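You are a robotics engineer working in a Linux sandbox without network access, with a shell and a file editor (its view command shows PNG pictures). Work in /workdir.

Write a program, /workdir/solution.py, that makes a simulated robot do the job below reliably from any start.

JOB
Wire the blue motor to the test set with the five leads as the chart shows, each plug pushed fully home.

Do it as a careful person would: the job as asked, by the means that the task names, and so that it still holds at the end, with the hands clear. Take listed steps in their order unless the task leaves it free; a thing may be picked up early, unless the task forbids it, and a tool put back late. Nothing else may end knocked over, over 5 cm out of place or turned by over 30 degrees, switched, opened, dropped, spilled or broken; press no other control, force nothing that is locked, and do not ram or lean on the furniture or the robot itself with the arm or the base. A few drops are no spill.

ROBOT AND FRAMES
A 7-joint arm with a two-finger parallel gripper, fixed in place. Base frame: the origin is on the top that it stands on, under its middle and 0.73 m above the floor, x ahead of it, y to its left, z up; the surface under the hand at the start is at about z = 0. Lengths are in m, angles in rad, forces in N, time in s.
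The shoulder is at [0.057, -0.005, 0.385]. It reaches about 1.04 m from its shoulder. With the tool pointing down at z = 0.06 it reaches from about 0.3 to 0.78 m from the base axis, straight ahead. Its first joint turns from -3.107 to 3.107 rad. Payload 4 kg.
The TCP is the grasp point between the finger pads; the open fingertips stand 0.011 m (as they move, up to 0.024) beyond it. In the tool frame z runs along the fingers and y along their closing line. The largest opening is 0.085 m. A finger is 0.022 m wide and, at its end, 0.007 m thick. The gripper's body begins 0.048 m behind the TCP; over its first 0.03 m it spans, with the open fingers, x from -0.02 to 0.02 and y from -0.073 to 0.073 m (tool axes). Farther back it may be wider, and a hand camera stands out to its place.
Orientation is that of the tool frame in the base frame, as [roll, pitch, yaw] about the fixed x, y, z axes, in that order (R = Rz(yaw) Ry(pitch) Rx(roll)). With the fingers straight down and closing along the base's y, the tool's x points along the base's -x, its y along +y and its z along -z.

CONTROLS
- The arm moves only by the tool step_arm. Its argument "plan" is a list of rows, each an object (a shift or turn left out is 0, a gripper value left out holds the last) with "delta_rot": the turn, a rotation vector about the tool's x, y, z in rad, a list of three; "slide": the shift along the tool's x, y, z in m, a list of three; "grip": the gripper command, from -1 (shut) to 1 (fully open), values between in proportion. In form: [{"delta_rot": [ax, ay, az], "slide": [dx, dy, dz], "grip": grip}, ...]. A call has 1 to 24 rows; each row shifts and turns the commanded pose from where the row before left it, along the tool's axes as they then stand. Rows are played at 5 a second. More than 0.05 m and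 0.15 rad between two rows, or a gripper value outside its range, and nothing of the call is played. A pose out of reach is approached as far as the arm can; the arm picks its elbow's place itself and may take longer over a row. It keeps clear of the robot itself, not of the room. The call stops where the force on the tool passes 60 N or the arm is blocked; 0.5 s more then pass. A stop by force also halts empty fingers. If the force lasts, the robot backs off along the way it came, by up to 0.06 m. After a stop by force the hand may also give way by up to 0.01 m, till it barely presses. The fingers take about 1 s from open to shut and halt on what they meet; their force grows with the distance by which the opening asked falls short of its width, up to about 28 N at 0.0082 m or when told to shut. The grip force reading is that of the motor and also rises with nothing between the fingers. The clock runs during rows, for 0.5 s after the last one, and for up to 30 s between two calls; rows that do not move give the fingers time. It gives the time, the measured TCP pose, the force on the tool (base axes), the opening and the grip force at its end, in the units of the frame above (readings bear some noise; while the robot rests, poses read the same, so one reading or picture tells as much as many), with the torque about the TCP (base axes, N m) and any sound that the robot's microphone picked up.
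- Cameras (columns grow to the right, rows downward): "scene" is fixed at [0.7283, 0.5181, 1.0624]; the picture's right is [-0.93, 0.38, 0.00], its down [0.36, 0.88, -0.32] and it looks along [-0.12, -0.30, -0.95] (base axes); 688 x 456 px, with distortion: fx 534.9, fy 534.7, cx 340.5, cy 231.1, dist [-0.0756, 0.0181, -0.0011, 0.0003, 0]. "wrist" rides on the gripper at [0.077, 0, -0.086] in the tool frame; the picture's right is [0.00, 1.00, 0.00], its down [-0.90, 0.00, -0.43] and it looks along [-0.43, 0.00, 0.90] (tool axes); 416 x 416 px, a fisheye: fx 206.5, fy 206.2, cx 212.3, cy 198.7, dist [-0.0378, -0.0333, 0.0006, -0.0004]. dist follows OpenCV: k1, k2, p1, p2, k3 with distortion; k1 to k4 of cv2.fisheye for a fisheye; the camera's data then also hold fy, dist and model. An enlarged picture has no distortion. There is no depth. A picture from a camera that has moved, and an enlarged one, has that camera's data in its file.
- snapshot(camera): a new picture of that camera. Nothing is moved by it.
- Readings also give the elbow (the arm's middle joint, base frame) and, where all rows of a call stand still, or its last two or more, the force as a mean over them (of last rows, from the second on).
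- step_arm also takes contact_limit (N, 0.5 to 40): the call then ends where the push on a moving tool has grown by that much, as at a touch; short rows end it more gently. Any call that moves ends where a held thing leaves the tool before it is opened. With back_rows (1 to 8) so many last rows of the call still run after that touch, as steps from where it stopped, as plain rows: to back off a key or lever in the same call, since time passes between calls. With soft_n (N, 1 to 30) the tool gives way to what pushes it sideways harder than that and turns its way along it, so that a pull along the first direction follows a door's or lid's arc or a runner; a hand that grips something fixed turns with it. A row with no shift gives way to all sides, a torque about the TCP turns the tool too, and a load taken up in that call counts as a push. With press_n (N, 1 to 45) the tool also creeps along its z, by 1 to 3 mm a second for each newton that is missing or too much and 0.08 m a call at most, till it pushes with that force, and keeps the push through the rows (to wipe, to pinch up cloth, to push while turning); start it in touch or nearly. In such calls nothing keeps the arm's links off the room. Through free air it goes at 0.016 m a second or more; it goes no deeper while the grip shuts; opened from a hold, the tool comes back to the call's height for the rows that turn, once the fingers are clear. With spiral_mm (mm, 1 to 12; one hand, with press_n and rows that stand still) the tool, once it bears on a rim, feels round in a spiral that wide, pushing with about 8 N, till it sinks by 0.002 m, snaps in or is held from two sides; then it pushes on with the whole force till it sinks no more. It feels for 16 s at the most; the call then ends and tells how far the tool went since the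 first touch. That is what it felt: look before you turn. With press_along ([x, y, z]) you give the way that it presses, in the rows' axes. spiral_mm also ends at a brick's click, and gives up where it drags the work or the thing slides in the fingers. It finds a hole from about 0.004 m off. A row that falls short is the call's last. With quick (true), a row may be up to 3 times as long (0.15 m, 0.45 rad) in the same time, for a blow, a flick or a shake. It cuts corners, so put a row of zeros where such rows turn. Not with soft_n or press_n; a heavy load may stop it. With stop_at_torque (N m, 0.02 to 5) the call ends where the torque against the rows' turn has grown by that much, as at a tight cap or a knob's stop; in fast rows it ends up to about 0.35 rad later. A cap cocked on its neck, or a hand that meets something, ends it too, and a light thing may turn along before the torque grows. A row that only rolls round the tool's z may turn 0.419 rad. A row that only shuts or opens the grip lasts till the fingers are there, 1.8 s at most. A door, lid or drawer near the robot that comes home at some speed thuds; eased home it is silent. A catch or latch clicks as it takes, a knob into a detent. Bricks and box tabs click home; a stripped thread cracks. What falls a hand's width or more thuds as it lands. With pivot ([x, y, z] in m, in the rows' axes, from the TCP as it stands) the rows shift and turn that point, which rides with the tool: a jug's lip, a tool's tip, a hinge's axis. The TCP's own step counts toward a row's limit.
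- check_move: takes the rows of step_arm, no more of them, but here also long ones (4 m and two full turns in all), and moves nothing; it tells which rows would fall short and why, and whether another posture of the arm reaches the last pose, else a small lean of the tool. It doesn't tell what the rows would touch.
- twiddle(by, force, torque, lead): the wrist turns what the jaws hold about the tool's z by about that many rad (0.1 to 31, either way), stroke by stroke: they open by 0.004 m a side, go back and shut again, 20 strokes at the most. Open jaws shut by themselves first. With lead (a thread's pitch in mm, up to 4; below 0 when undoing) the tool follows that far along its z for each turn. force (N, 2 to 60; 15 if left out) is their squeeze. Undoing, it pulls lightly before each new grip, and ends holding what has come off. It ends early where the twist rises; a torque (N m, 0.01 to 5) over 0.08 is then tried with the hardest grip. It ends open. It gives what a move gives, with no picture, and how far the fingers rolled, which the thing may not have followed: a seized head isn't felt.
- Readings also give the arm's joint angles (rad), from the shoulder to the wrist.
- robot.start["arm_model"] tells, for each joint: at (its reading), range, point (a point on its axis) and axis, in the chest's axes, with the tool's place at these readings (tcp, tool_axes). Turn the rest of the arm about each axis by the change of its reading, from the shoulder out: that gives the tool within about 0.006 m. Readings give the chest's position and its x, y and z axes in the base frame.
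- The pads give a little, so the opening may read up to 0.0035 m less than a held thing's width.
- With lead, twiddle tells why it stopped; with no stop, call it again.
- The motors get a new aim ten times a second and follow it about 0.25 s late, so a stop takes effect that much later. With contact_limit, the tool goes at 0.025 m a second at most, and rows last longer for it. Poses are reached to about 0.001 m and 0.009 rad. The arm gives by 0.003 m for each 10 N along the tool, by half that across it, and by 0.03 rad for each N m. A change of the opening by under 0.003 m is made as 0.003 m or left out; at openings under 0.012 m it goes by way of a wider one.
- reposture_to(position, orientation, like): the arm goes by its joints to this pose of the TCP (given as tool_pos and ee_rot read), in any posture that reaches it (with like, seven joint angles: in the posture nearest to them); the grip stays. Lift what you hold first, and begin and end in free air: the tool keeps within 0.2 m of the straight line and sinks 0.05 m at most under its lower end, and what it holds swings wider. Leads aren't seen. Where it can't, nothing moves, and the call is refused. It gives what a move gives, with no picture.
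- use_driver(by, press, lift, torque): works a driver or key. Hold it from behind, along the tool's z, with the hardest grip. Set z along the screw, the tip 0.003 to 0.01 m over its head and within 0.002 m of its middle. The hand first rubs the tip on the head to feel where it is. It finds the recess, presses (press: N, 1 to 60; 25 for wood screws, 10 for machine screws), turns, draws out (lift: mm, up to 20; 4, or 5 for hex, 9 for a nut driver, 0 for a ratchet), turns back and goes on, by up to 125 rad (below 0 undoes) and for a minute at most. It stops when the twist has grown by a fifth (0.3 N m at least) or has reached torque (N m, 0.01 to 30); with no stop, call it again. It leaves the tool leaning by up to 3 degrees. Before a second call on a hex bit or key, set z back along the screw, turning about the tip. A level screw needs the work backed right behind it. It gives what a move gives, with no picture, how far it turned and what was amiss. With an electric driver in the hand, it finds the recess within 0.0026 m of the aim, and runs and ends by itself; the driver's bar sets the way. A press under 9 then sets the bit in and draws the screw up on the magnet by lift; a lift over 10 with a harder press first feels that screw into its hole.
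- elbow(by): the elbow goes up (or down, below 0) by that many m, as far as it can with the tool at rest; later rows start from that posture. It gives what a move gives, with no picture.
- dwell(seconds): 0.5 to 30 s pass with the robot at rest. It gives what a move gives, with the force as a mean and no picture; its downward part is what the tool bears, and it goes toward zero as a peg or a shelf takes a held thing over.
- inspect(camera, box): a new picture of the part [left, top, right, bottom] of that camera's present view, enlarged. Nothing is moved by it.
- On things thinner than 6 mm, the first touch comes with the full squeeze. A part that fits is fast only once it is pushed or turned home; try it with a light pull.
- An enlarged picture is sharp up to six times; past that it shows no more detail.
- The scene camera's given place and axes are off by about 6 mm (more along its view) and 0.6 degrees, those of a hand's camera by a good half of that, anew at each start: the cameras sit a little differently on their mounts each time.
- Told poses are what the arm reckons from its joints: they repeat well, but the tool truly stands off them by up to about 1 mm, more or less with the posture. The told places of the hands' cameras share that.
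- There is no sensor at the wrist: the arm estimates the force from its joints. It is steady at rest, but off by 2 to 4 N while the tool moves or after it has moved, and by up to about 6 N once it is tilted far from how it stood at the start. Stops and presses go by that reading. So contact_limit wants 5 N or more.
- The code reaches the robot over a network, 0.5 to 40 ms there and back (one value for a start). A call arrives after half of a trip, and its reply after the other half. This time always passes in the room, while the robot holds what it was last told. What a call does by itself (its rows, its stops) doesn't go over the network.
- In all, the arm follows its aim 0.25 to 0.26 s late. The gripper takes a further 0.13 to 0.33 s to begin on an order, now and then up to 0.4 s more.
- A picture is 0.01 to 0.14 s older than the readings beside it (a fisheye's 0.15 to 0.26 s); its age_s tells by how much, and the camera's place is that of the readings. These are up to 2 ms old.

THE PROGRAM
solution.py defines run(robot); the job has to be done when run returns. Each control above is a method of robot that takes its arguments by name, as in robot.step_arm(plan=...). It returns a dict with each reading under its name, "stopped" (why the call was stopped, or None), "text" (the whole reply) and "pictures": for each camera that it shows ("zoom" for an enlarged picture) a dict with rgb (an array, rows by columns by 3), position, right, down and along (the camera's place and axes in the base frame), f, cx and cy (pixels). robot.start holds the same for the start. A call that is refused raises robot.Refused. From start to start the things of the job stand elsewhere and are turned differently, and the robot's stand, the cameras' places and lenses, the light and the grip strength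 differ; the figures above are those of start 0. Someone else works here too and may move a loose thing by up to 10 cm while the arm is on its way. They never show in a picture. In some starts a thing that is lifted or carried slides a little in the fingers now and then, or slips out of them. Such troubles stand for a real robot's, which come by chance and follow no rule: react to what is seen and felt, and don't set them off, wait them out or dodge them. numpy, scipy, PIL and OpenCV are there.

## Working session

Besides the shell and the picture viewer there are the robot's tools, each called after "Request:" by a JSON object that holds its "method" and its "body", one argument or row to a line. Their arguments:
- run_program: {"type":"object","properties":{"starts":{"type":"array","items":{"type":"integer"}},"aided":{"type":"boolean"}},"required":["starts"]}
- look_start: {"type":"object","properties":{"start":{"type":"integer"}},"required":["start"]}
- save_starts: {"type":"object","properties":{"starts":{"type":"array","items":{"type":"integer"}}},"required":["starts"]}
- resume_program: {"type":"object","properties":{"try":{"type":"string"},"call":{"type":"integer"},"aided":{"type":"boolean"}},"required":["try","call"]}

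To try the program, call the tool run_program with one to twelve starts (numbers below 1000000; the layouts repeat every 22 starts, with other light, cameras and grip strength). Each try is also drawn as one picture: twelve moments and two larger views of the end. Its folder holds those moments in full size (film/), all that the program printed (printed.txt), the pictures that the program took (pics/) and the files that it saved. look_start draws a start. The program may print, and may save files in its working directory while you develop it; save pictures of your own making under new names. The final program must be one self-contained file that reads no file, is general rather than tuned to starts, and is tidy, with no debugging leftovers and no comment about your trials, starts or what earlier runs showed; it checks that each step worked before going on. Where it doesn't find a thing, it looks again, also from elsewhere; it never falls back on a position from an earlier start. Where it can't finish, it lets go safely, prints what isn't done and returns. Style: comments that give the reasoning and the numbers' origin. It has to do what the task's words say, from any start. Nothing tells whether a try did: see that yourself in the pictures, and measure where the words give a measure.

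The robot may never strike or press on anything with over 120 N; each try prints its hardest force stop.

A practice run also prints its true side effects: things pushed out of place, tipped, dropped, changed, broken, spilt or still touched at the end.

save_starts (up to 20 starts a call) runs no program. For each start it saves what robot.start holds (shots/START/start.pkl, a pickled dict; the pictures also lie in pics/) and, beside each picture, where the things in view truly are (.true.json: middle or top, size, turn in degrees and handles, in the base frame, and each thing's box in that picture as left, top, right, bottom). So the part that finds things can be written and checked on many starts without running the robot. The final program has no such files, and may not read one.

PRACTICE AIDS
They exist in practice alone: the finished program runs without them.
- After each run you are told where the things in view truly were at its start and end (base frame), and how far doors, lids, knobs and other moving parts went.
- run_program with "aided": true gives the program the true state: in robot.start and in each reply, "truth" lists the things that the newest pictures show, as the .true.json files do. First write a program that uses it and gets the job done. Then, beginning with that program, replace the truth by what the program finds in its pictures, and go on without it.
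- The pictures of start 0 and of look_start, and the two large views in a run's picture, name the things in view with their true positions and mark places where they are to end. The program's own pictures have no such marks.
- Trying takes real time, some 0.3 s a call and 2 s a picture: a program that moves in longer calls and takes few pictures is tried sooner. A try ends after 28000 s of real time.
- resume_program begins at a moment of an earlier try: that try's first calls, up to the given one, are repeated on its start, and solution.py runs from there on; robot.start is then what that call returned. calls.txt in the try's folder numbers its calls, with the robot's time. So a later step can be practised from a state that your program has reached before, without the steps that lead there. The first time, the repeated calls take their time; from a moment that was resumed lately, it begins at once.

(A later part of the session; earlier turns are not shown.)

```bash
cd /workdir; ls; wc -l src/*.py; cat exp.py; cat trap.py
```

```text
__pycache__
build.sh
dbg.sh
dev.py
exp.py
fake.py
hand.py
jumps.py
lay.py
lib.py
mont.py
ortho.py
ov.py
pics
plan_test.py
rec.py
rp.py
runs
shots
show.py
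sol.py
solution.py
src
start0
sub.py
summ.py
t.py
tops.py
trap.py
v
  454 src/a_base.py
  214 src/b_see.py
  224 src/c_plugs.py
  229 src/d_job.py
  484 src/e_job.py
 1605 total
from sol import *
from rec import *
np.set_printoptions(precision=4,suppress=True,linewidth=200)
class W(Wiring):
    def debug(s,tag,*a):
        a=list(a)
        if len(a)>1 and getattr(a[-1],'shape',0)==(4,4):
            if tag=='over': d=(inverse(a[-2])@a[-1])[:3,3]
            else: d=a[-1][:3,3]-a[-2][:3,3]
            a[-2:]=[np.round(d*1000,1)]
        if a and isinstance(a[0],dict): a[0]=[round(float(v),3) for v in a[0].values()]
        out('DBG',tag,*a)
        if tag=='=====' and s.robot.n>1050: raise Cut()
class Cut(Exception): pass
def run(robot):
    rb=Rec(robot);c=W(rb);rb.job=c
    n=int(os.getcwd().split('start')[-1])
    try:
        if n%22 in(7,10,13,15):
            import trap;trap.go(c,n)
        else: c.work()
    except Cut: pass
    finally: out('DBG ===== END',len(c.motor.wired)+len(c.test_set.wired),'t',rb.last['time_s'],'real',round(time.time()-rb.t0))
from sol import *
from rec import out
def shot(c,dev,half=.2):
    p=Picture(c.robot.start['pictures']['scene'],np.eye(4))
    px=p.project(apply(dev.pose,[(x,y,z) for x in(-half,half) for y in(-.14,.14) for z in(-dev.height,0)]))
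    lo=np.maximum(px.min(0),0);hi=np.minimum(px.max(0),(687,455))
    c.robot.inspect(camera='scene',box=np.r_[lo,hi].astype(int).tolist())
def about(pose,point,vec):
    return pose@frame(point)@frame(rotation=turn(vec))@frame(-np.array(point))@inverse(pose)
def shaft_ways(c,roll,swing,pitch=rad(13)):
    M=c.motor.pose
    R=turn(M[:3,0]*roll)@hand_rotation(bearing(-M[:3,0]),0)
    g=frame(apply(M,(-.100,0,-.0785))-R@(0,0,.004),R)
    foot=(.052,0,-.138);heel=(.105,0,-.133)
    def at(p,s):
        A=about(M,foot,(0,min(p,rad(5.4)),0));M1=A@M
        B=about(M1,heel,(0,max(0,p-rad(5.4)),0));H=apply(M1,heel)
        return about(frame(),H,UP*s)@B@A@g
    up=[at(p,0) for p in np.linspace(0,pitch,5)[1:]]
    sw=[at(pitch,s) for s in np.linspace(0,swing,6)[1:]]
    dn=[at(p,swing) for p in np.linspace(pitch,0,5)[1:]]
    P=apply(about(frame(),apply(M,heel),UP*swing)@M,(.034,0,0))
    back=[about(frame(),P,-UP*s)@dn[-1] for s in np.linspace(0,swing,6)[1:]]
    return g,up,sw,dn,back
def finish(c,dev):
    c.rise();c.look_down(dev.pose[:3,3]+c.bench[:3,1]*.1,.35,bearing(c.bench[:3,1]));c.snapshot();shot(c,dev,.3)
def lift(c,roll,swing):
    arm=c.arm;g,up,sw,dn,back=shaft_ways(c,roll,swing)
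    pre=g@frame((0,0,-.045));way=[aloft(pre),pre,g]+up+sw+dn+back
    ok=arm.travel(way,STAND+c.backdrop+[BENCH]);out('DBG travel',ok)
    if not ok: return
    arm.open_to(.03);arm.move([pre]);arm.rest();c.snapshot()
    arm.attempt([g],step=.005,contact_limit=10);arm.settle_at(g);arm.open_to(0);arm.rest()
    for name,w in(('up',up),('swing',sw),('down',dn),('back',back)):
        for p in w:
            ok=arm.attempt([p],step=.004,angle=.03)
            out('DBG',name,'' if ok else 'STOP',np.round((arm.pose[:3,3]-p[:3,3])*1000).astype(int),np.round(arm.force).astype(int),round(arm.gap*1000,1))
            if not ok or arm.gap<.008: break
        shot(c,c.motor)
        if not ok or arm.gap<.008: break
    arm.open_to(.03);arm.attempt([arm.pose@frame((0,0,-.04))]);finish(c,c.motor)
def haul(c,plug,dev,pts,limit,lay=False):
    """pts: where the held plug goes, in dev's frame at bench level"""
    arm=c.arm;T=dev.pose@frame((0,0,-dev.height));why=[];arm.open_to(.02)
    for grip,piece,back in itertools.islice(c.holds(plug),14):
        down=c.descent(grip,piece.pose)[0];g=down[-1];off=g[:3,3]-piece.pose[:3,3]
        for yaw,tip in ([(0,0),(-20,0)] if lay else [(y,t) for t in (0,40) for y in (0,40,-40,80)]):
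            way=[shifted(g,UP*.012)]
            for i,p in enumerate(pts):
                part=(i+1)/len(pts);R=turn(UP*rad(yaw)*part)@turn(-piece.pose[:3,1]*rad(-tip)*part)
                way.append(frame(apply(T,p)+R@off+UP*.004*(not lay),R@g[:3,:3]))
            cl=hand_clearance(c.obstacles(),in_steps(way[0],way),.013).min();m=arm.best_merit(down+way,c.obstacles()+[BENCH]) if cl>.002 else None
            why.append((round(cl,3),m and round(m,2)))
            if m and m>.1 and arm.travel(down+way,c.obstacles()+[BENCH]): break
        else: continue
        break
    else:
        out('DBG no haul',str(why[:16]).replace('np.float64',''));return False
    out('DBG hold',np.round(list(vars(grip).values()),2),back,yaw,tip)
    c.pick_up((piece if back else c.look_again(plug,grip)).pose,grip);c.trail+=way
    if lay:
        arm.attempt(way[:-1],step=.01,contact_limit=15);c.lower(way[-1]);c.let_go();return True
    k=0;F=0
    for p in in_steps(arm.pose,way,step=.02 if F<5 else .01,angle=.2):
        ok=arm.attempt([p],step=.005);F=np.linalg.norm(arm.force)
        if F>5: out('DBG pull',(apply(inverse(T),arm.pose[:3,3]-R@off)*100).round().astype(int),int(F),round(arm.gap*1000,1));k+=1
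        if F>5 and k%2: shot(c,dev,.3)
        if not ok or F>limit or arm.gap<.002: break
    out('DBG ended',ok,int(F),arm.gap)
    shot(c,dev,.3);c.recover();return True
def shove(c,u,d):
    arm=c.arm;T=c.test_set.pose@frame((0,0,-.07));arm.open_to(0)
    for side in (90,0,180,-90):
      for tilt in (0,15,30):
        R=turn(T[:3,1]*-rad(tilt))@turn(T[:3,0]*rad(-20))@hand_rotation(bearing(T[:3,0])+rad(side),0)
        at=lambda v,z=.045:frame(apply(T,(u,v,z))-R@(0,0,TIP_Z),R)
        way=[aloft(at(.10)),at(.10),at(.08-d)]
        if arm.travel(way,STAND+[arm.wall,BENCH]): break
      else: continue
      break
    out('DBG shove',side,tilt);arm.move(way[1:2])
    for v in np.arange(.08,.08-d,-.015):
        ok=arm.attempt([at(v)],step=.004);out('DBG v',round(v,3),ok,np.round(arm.force).astype(int))
        if not ok or np.linalg.norm(arm.force)>40: break
    arm.attempt([at(v+.02)]);c.rise()
def go(c,n):
    c.survey();c.measure_edge();go2(c,n)
def go2(c,n):
    if n%22==13:
        c.look_down(c.test_set.pose[:3,3]+c.bench[:3,0]*.1,.35,bearing(c.bench[:3,1]));c.snapshot();shot(c,c.test_set,.3)
        shove(c,{35:.10,57:.03}[n],{35:.075,57:.06}[n])
        c.look_down(c.test_set.pose[:3,3]+c.bench[:3,0]*.1,.35,bearing(c.bench[:3,1]));c.snapshot();shot(c,c.test_set,.3)
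    elif n in(29,54,37): c.arm.open_to(.02);lift(c,rad(-55),rad(35))
    else:
        shot(c,c.motor)
        plug=c.find_plug('black',c.motor);u=apply(inverse(c.motor.pose),plug.pose[:3,3])
        out('DBG near plug',u.round(3))
        haul(c,plug,c.motor,[(u[0]+.03,.06,.025),(u[0]+.03,.085,.0065)],20,lay=True);c.rise()
        plug=c.find_plug('black',c.test_set);shot(c,c.motor)
        haul(c,plug,c.motor,[(.38,.13,.08),(.36,.18,.22),(.32,.2,.38),(.28,.2,.53)],12);finish(c,c.motor)
```

```bash
cd /workdir; cat src/a_base.py
```

```text
"""Wire the blue motor to the test set with the five leads.

The plugs lie flat but go in upright.  Each is therefore gripped with the hand
leaning back over its cable; a quarter turn later the plug hangs pin down, with
the hand leaning behind the sockets and the cable falling away to the front.
Everything is found with the wrist camera, whose mount is first measured on the
socket rings.  Poses are 4 x 4 matrices; lengths are in m, angles in rad.
"""
import contextlib
import functools
import itertools

import cv2
import numpy as np
from scipy.optimize import least_squares
from scipy.spatial.transform import Rotation

rad = np.radians
UP = np.array([0.0, 0.0, 1.0])

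# The chart: lead colour -> (test set socket, motor socket).  The order suits the motor:
# the hand leans over its back row and toward the test set, so the front row (U2, Z1)
# comes first, and each row is filled from the shaft's side.
CHART = {"black": ("N1", "U2"), "yellow": ("CAP", "Z1"), "green": ("PE", "E"),
         "blue": ("N2", "Z2"), "red": ("L", "U1")}

# Device frames sit in the middle of the socket panel: u (x) along the socket rows,
# v (y) toward the front, z up.  Sizes were measured in enlarged pictures.
MOTOR_SOCKETS = {"U1": (0.038, -0.018), "Z2": (0.0, -0.018), "E": (-0.038, -0.018),
                 "Z1": (0.019, 0.018), "U2": (-0.019, 0.018)}
SET_SOCKETS = {"L": (0.08, 0.037), "N1": (0.04, 0.037), "CAP": (0.0, 0.037),
               "N2": (-0.04, 0.037), "PE": (-0.08, 0.037)}
MOTOR_HEIGHT, SET_HEIGHT = 0.138, 0.070
RING_RADIUS = 0.0085

# A plug's frame sits on the front face of its eight-sided body, z along the pin.
PLUG_RADIUS, BODY, TAPER, PIN = 0.0065, 0.0296, 0.01, 0.016
CABLE_LENGTH, CABLE_RADIUS = 0.58, 0.002

# Tool frame: the camera is on its +x side.  Nearly shut, the pads end 0.024 m
# beyond the TCP; they are 0.022 m wide and 0.007 m thick there.
TIP_Z, PAD_HALF, PAD_THICK = 0.024, 0.011, 0.007
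CAMERA_AT = np.array([0.077, 0.0, -0.086])
FULL_GAP = 0.085
# Angle between tool and pin.  At 42 degrees the hand clears the table by 0.04 m at
# the pick-up, and the camera clears the panel by as much at the socket.
SLANT = rad(42)


class Trouble(Exception):
    """A step didn't work; the caller looks again and makes a new attempt."""


# ---------------------------------------------------------------- geometry

def turn(vector):
    return Rotation.from_rotvec(vector).as_matrix()


def rotvec(matrix):
    return Rotation.from_matrix(matrix).as_rotvec()


def frame(position=(0, 0, 0), rotation=np.eye(3)):
    pose = np.eye(4)
    pose[:3, :3], pose[:3, 3] = rotation, position
    return pose


def flat_frame(x, y, z, yaw):
    return frame((x, y, z), turn(UP * yaw))


def nudge(change):
    """The small motion given by three shifts and a rotation vector."""
    return frame(change[:3], turn(change[3:]))


def inverse(pose):
    return frame(-pose[:3, :3].T @ pose[:3, 3], pose[:3, :3].T)


def apply(pose, points):
    return np.asarray(points, float) @ pose[:3, :3].T + pose[:3, 3]


def shifted(pose, shift):
    return frame(pose[:3, 3] + shift, pose[:3, :3])


def raised_to(pose, z):
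    return shifted(pose, UP * max(0.0, z - pose[2, 3]))


def blend(a, b, part):
    between = turn(part * rotvec(a[:3, :3].T @ b[:3, :3]))
    return frame(a[:3, 3] + part * (b[:3, 3] - a[:3, 3]), a[:3, :3] @ between)


def apart(a, b):
    """Distance and angle between two poses."""
    return np.linalg.norm(b[:3, 3] - a[:3, 3]), np.linalg.norm(rotvec(a[:3, :3].T @ b[:3, :3]))


def in_steps(start, way, step=0.04, angle=0.13):
    """The poses after `start` on straight lines through `way`."""
    poses = []
    for a, b in zip([start] + list(way), way):
        distance, swing = apart(a, b)
        count = int(max(1, np.ceil(distance / step), np.ceil(swing / angle)))
        poses += [blend(a, b, (i + 1) / count) for i in range(count)]
    return poses


def bearing(vector):
    return np.arctan2(vector[1], vector[0])


def wrap(angle):
    return (angle + np.pi) % (2 * np.pi) - np.pi


def hand_rotation(side, tilt):
    """Fingers down with the camera toward the bearing `side`, then tilted that way."""
    return turn(UP * side) @ np.diag([1.0, -1.0, -1.0]) @ turn([0, tilt, 0])


def lying_plug(x, y, yaw, z=PLUG_RADIUS):
    """A plug flat on the bench, with its x up and its pin toward the bearing `yaw`."""
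    return frame((x, y, z), hand_rotation(yaw, np.pi / 2))


# ---------------------------------------------------------------- what the hand can hit

@functools.lru_cache(maxsize=None)
def hand_points(gap):
    """Points on the hand's outline, 0.01 m apart or less, in the tool frame."""
    inner = gap / 2
    # Blocks as (x from, x to, y from, y to, z from, z to), mirrored in y; taken from
    # side and front views of the hand.
    blocks = [(-PAD_HALF, PAD_HALF, inner, inner + PAD_THICK, 0.014, TIP_Z),
              (-PAD_HALF, PAD_HALF, inner, inner + 0.013, -0.015, 0.014),
              (-0.015, 0.015, inner, inner + 0.034, -0.030, -0.015),
              (-0.015, 0.015, inner, 0.050 + inner / 2, -0.048, -0.030),
              (-0.016, 0.016, 0.0, 0.065 + inner / 5, -0.085, -0.048),
              (-0.021, 0.021, 0.0, 0.043, -0.103, -0.060),
              (-0.055, -0.032, 0.0, 0.022, -0.127, -0.084),     # box opposite the camera
              (0.063, 0.099, 0.0, 0.014, -0.120, -0.084),       # camera
              (0.035, 0.079, 0.0, 0.047, -0.167, -0.139)]       # vision module
    points = []
    for block in blocks:
        axes = [np.linspace(a, b, int(np.ceil((b - a) / 0.01)) + 1)
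                for a, b in zip(block[::2], block[1::2])]
        grid = np.array(list(itertools.product(*axes)))
        on_face = np.isclose(grid, block[::2]) | np.isclose(grid, block[1::2])
        points += [grid[on_face.sum(1) >= 2] * (1, side, 1) for side in (1, -1)]
    around = np.linspace(0, 2 * np.pi, 16, endpoint=False)
    points += [np.c_[0.039 * np.cos(around), 0.039 * np.sin(around), np.full(16, z)]
               for z in np.arange(-0.103, -0.26, -0.015)]
    return np.vstack(points)


class Box:
    def __init__(self, pose, low, high):
        low, high = np.array(low, float), np.array(high, float)
        self.pose = pose @ frame((low + high) / 2)
        self.half = (high - low) / 2

    def distance(self, points):
        out = np.abs((points - self.pose[:3, 3]) @ self.pose[:3, :3]) - self.half
        return np.linalg.norm(np.maximum(out, 0), axis=-1) + np.minimum(out.max(-1), 0)

    def corners(self):
        return apply(self.pose, self.half * list(itertools.product((-1, 1), repeat=3)))


def finger_boxes(pose, gap):
    """Boxes that hold all that the camera sees of the hand; opening draws the tips back."""
    tip = TIP_Z + 0.002 - 0.013 * (gap / FULL_GAP) ** 2
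    blocks = [((-0.013, gap / 2 - 0.002, -0.02), (0.013, gap / 2 + 0.015, tip)),
              ((-0.02, gap / 2 - 0.012, -0.09), (0.02, 0.08, tip - 0.036)),
              ((-0.03, 0.0, -0.12), (0.03, 0.08, -0.045))]
    return [Box(pose @ frame(rotation=turn(UP * half)), low, high) for low, high in blocks for half in (0, np.pi)]


def clearance(boxes, points):
    return np.min([box.distance(points) for box in boxes], axis=0)


def hand_clearance(boxes, poses, gap):
    """For each tool pose, the least distance from the hand to the boxes."""
    poses = np.asarray(poses)
    points = hand_points(round(gap, 3)) @ poses[:, :3, :3].transpose(0, 2, 1) + poses[:, None, :3, 3]
    return clearance(boxes, points).min(1)


# The robot's own stand (plate and pole) is fixed in the base frame.
STAND = [Box(frame(), (-0.10, -0.135, 0.0), (0.135, 0.225, 0.105)),
         Box(frame(), (-0.085, 0.135, 0.1), (-0.025, 0.195, 1.2))]
BENCH = Box(frame(), (-2, -2, -1), (2, 2, 0))
CABLE_ZONE = Box(frame(), (-2, -2, -1), (2, 2, 0.215))     # seated cables arch up to here


class Device:
    """The motor or the test set: its pose, its sockets and which of them are wired."""

    def __init__(self, name, height, sockets, solids):
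        self.name, self.height, self.sockets, self.solids = name, height, sockets, solids
        self.pose = None
        self.wired = {}

    def socket(self, name):
        return self.pose @ frame((*self.sockets[name], 0))

    def boxes(self):
        return [Box(self.pose, low, high) for low, high in self.solids]

    def plug_boxes(self):
        """Seated plugs with their tapers; the cables above them give way."""
        return [Box(self.socket(name), (-half, -half, 0), (half, half, top))
                for name in self.wired for half, top in ((PLUG_RADIUS, BODY), (0.004, BODY + TAPER + 0.004))]


def new_motor():
    return Device("motor", MOTOR_HEIGHT, MOTOR_SOCKETS, [
        ((-0.058, -0.045, -0.04), (0.058, 0.045, 0.0)),           # terminal box
        ((-0.085, -0.058, -0.138), (0.113, 0.058, -0.045)),       # body, lower part
        ((-0.085, -0.042, -0.05), (0.113, 0.042, -0.02)),         # body, upper part
        ((-0.054, -0.062, -0.138), (0.054, 0.062, -0.128)),       # feet
        ((-0.114, -0.007, -0.086), (-0.08, 0.007, -0.071))])      # shaft


def new_test_set():
    return Device("test set", SET_HEIGHT, SET_SOCKETS, [((-0.12, -0.07, -0.07), (0.12, 0.07, 0.0))])


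# ---------------------------------------------------------------- the arm

class ArmModel:
    """Kinematics for many postures at once, to foresee where straight moves lead."""

    def __init__(self, start):
        model, chest = start["arm_model"], np.array(start["chest position"])
        self.at = np.array(model["at"])
        self.low, self.high = np.array(model["range"]).T
        self.points = np.array(model["point"]) + chest
        self.axes = np.array(model["axis"]) / np.linalg.norm(model["axis"], axis=1)[:, None]
        self.tool = frame(np.array(model["tcp"]) + chest,
                          Rotation.from_matrix(np.array(model["tool_axes"]).T).as_matrix())

    def forward(self, q):
        """Tool position and rotation, and each joint's point and axis."""
        rotation, shift = np.tile(np.eye(3), (len(q), 1, 1)), np.zeros((len(q), 3))
        points, axes = [], []
        for point, axis, angle in zip(self.points, self.axes, (q - self.at).T):
            points.append(rotation @ point + shift)
            axes.append(rotation @ axis)
            rotation = rotation @ turn(angle[:, None] * axis)
            shift = points[-1] - rotation @ point
        return (rotation @ self.tool[:3, 3] + shift, rotation @ self.tool[:3, :3],
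                np.stack(points, 1), np.stack(axes, 1))

    def solve(self, q, pose, rounds):
        """Least joint motion to the pose, as the robot does it; also tells who got there."""
        for _ in range(rounds):
            position, rotation, points, axes = self.forward(q)
            # Angles count as the arc that they make at 0.3 m, the length of the hand.
            error = np.c_[pose[:3, 3] - position, 0.3 * rotvec(pose[:3, :3] @ rotation.transpose(0, 2, 1))]
            jacobian = np.concatenate([np.cross(axes, position[:, None] - points), 0.3 * axes], 2)
            normal = jacobian.transpose(0, 2, 1) @ jacobian + 2e-4 * np.eye(6)
            step = (jacobian @ np.linalg.solve(normal, error[..., None]))[..., 0]
            step *= 0.4 / np.maximum(0.4, np.abs(step).max(1, keepdims=True))
            q = np.clip(q + step, self.low, self.high)
        return q, np.linalg.norm(error, axis=1) < 0.002

    def room(self, q, boxes):
        """Clearance of the links (0.05 m thick), and margin to the joints' ends."""
        points = self.forward(q)[2]
        # Upper arm, forearm and the first half of the wrist; the rest counts as hand.
        links = np.stack([points[:, a] + part * length * (points[:, b] - points[:, a])
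                          for a, b, length in ((2, 3, 1), (3, 5, 1), (5, 6, 0.5)) for part in (0.25, 0.5, 0.75, 1)], 1)
        # A straight elbow is an end, too: the arm's reach ends there.
        margin = np.minimum(np.minimum(q - self.low, self.high - q).min(1), 0.7 * (np.abs(q[:, 3]) - 0.2))
        return clearance(boxes, links).min(1) - 0.05, margin

    def follow(self, q, poses, boxes):
        """Postures at the end of the poses, and each run's merit (-inf where it fails)."""
        q, merit = q.copy(), np.full(len(q), np.inf)
        for pose in poses:
            alive = np.flatnonzero(merit > -np.inf)
            if not len(alive):
                break
            ahead, there = self.solve(q[alive], pose, 4)
            free, margin = self.room(ahead, boxes)
            # A leap of a joint means a singular posture, where the real arm may go another way.
            leap = np.abs(ahead - q[alive]).max(1)
            good = there & (free > 0.012) & (margin > 0.06) & (leap < 0.55)
            here = np.minimum.reduce([free / 0.08, margin / 0.35, (0.6 - leap) / 0.3, np.ones(len(alive))])
            merit[alive] = np.minimum(merit[alive], np.where(good, here, -np.inf))
            q[alive] = ahead
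        return q, merit

    def postures(self, pose):
        """A spread of postures for the pose: elbow swung either way, wrist flipped or not."""
        toward = bearing(pose[:3, 3] - 0.3 * pose[:3, 2])
        seeds = np.array([(toward + 0.55 * swing, 0.8, swing, 1.5, roll, bend, spin)
                          for swing in (-1.2, -0.6, 0.0, 0.6, 1.2) for roll in (-2.2, 0.0, 2.2)
                          for bend in (-1.0, 1.0) for spin in (-2.0, 0.0, 2.0)])
        q, there = self.solve(seeds, pose, 25)
        return q[there & (q[:, 1] > -0.3)]


class Arm:
    """The robot's controls in terms of poses."""

    def __init__(self, robot):
        self.robot = robot
        self.reading = robot.start
        self.model = ArmModel(robot.start)
        self.wall = None
        self.sounds = ""        # all that was heard since someone cleared it

    @property
    def pose(self):
        return frame(self.reading["tool_pos"], Rotation.from_euler("xyz", self.reading["ee_rot"]).as_matrix())

    @property
    def joints(self):
        return np.array([self.reading["joint angles"]])

    @property
    def gap(self):
        return self.reading["finger_gap"]

    @property
    def force(self):
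        return np.array(self.reading["contact_force"])

    @staticmethod
    def rows(poses):
        steps = [inverse(a) @ b for a, b in zip(poses, poses[1:])]
        return [{"slide": step[:3, 3].tolist(), "delta_rot": rotvec(step[:3, :3]).tolist()} for step in steps]

    def play(self, rows, **options):
        """Play rows; False if the call was stopped."""
        self.reading = self.robot.step_arm(plan=rows, **options)
        self.sounds += "".join(line for line in self.reading["text"].splitlines() if line.startswith("heard"))
        return not self.reading["stopped"]

    def wall_room(self, poses):
        """The links' least distance from the wall, from here through the poses."""
        if self.wall is None:
            return np.inf
        postures = [self.joints]
        for pose in poses:
            postures.append(self.model.solve(postures[-1], pose, 3)[0])
        return self.model.room(np.vstack(postures[1:]), [self.wall])[0].min()

    def attempt(self, way, step=0.04, angle=0.13, **options):
        """Go through the poses on straight lines; False if the arm was stopped on the way."""
        poses = in_steps(self.pose, way, step, angle)
        rows = self.rows([self.pose] + poses)
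        while rows:
            # The arm picks its elbow's place itself, and the model foresees that (to 0.03 m)
            # only for some 0.2 m.  So it goes in parts, and the elbow is raised off the wall.
            count = min(24, round(0.2 / step))
            if self.wall_room(poses[:count]) < 0.0:
                with contextlib.suppress(self.robot.Refused):
                    self.reading = self.robot.elbow(by=0.15)
                if self.wall_room(poses[:count]) < min(-0.02, self.wall_room([self.pose]) - 0.002):
                    return False
            if not self.play(rows[:count], **options):
                return False
            rows, poses = rows[count:], poses[count:]
        return True

    def move(self, way, **options):
        if not self.attempt(way, **options):
            raise Trouble(f"the arm stopped: {self.reading['stopped'] or 'its elbow is at the wall'}")
        distance, angle = apart(self.pose, way[-1])
        if distance > 0.008 or angle > 0.05:
            raise Trouble("the arm fell short")

    def settle_at(self, pose, within=0.0006):
        """Move, then take out what joint friction leaves (about 0.001 m)."""
        for _ in range(4):
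            self.move([pose], step=0.02)
            if apart(self.pose, pose)[0] < within:
                break

    def reaches(self, way):
        """The robot's own verdict on a way from here; it knows its body better than the model."""
        return not self.robot.check_move(plan=self.rows([self.pose] + list(way))[:24]).get("would fall short")

    def open_to(self, gap):
        self.play([{"grip": 2 * gap / FULL_GAP - 1}])

    def rest(self, seconds=0.5):
        self.reading = self.robot.dwell(seconds=seconds)

    def swing(self, path):
        """Go by joints through the postures, in stages too short for the robot to take another way."""
        here = self.joints[0]
        for joints, following in zip(path, [*path[1:], np.inf]):
            if np.abs(following - here).max() > 0.9:
                here = joints
                position, rotation = (part[0] for part in self.model.forward(joints[None])[:2])
                try:
                    self.reading = self.robot.reposture_to(
                        position=position.tolist(), orientation=Rotation.from_matrix(rotation).as_euler("xyz").tolist(),
                        like=joints.tolist())
                except self.robot.Refused:
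                    return False
                if self.reading["stopped"]:
                    raise Trouble(f"the arm stopped: {self.reading['stopped']}")
        return True

    def swing_path(self, goal, boxes):
        """Postures from here to the goal that keep off everything, or None."""
        parts = np.linspace(0, 1, 25)[1:, None]
        # An arm that starts too near to something must still be able to leave.
        least = min(0.01, self.model.room(self.joints, boxes)[0][0] - 0.003)
        for lift in (0.0, 0.3, 0.6):        # of the shoulder, half way
            path = self.joints + parts * (goal - self.joints) - lift * np.sin(np.pi * parts) * np.eye(7)[1]
            poses = [frame(*pose) for pose in zip(*self.model.forward(path)[:2])]
            if (self.model.room(path, boxes)[0].min() > least
                    and hand_clearance(boxes + [CABLE_ZONE], poses, self.gap).min() > 0.012):
                return path
        return None

    def best_merit(self, way, boxes):
        return self.model.follow(self.model.postures(way[0]), in_steps(way[0], way), boxes)[1].max(initial=-np.inf)

    def travel(self, way, boxes, least=0.0):
        """Go to way[0] in a posture that does all the rest with the `least` merit; False if there is none."""
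        model, rest, there = self.model, in_steps(way[0], way), in_steps(self.pose, way[:1])
        straight, merit = model.follow(self.joints, there, boxes)
        if (merit[0] > 0.3 and model.follow(straight, rest, boxes)[1][0] > max(least, 0.6)
                and hand_clearance(boxes, there, self.gap).min() > 0.01 and self.reaches(way)):
            self.move(way[:1])
            if model.follow(self.joints, rest, boxes)[1][0] > max(least, 0.3):
                return True
        q = np.vstack([straight, model.postures(way[0])])
        merit = model.follow(q, rest, boxes)[1]
        if merit.max() <= least:
            return False
        # Among equals: the elbow high, and little way to go.
        liking = merit + 0.5 * model.forward(q)[2][:, 3, 2] - 0.03 * np.abs(q - self.joints).sum(1)
        paths = (self.swing_path(q[i], boxes) for i in np.argsort(-liking)[:15] if merit[i] > least)
        for path in itertools.islice((path for path in paths if path is not None), 3):
            if self.swing(path) and self.reaches(way):
                self.move(way[:1])
                return True
        return False
```

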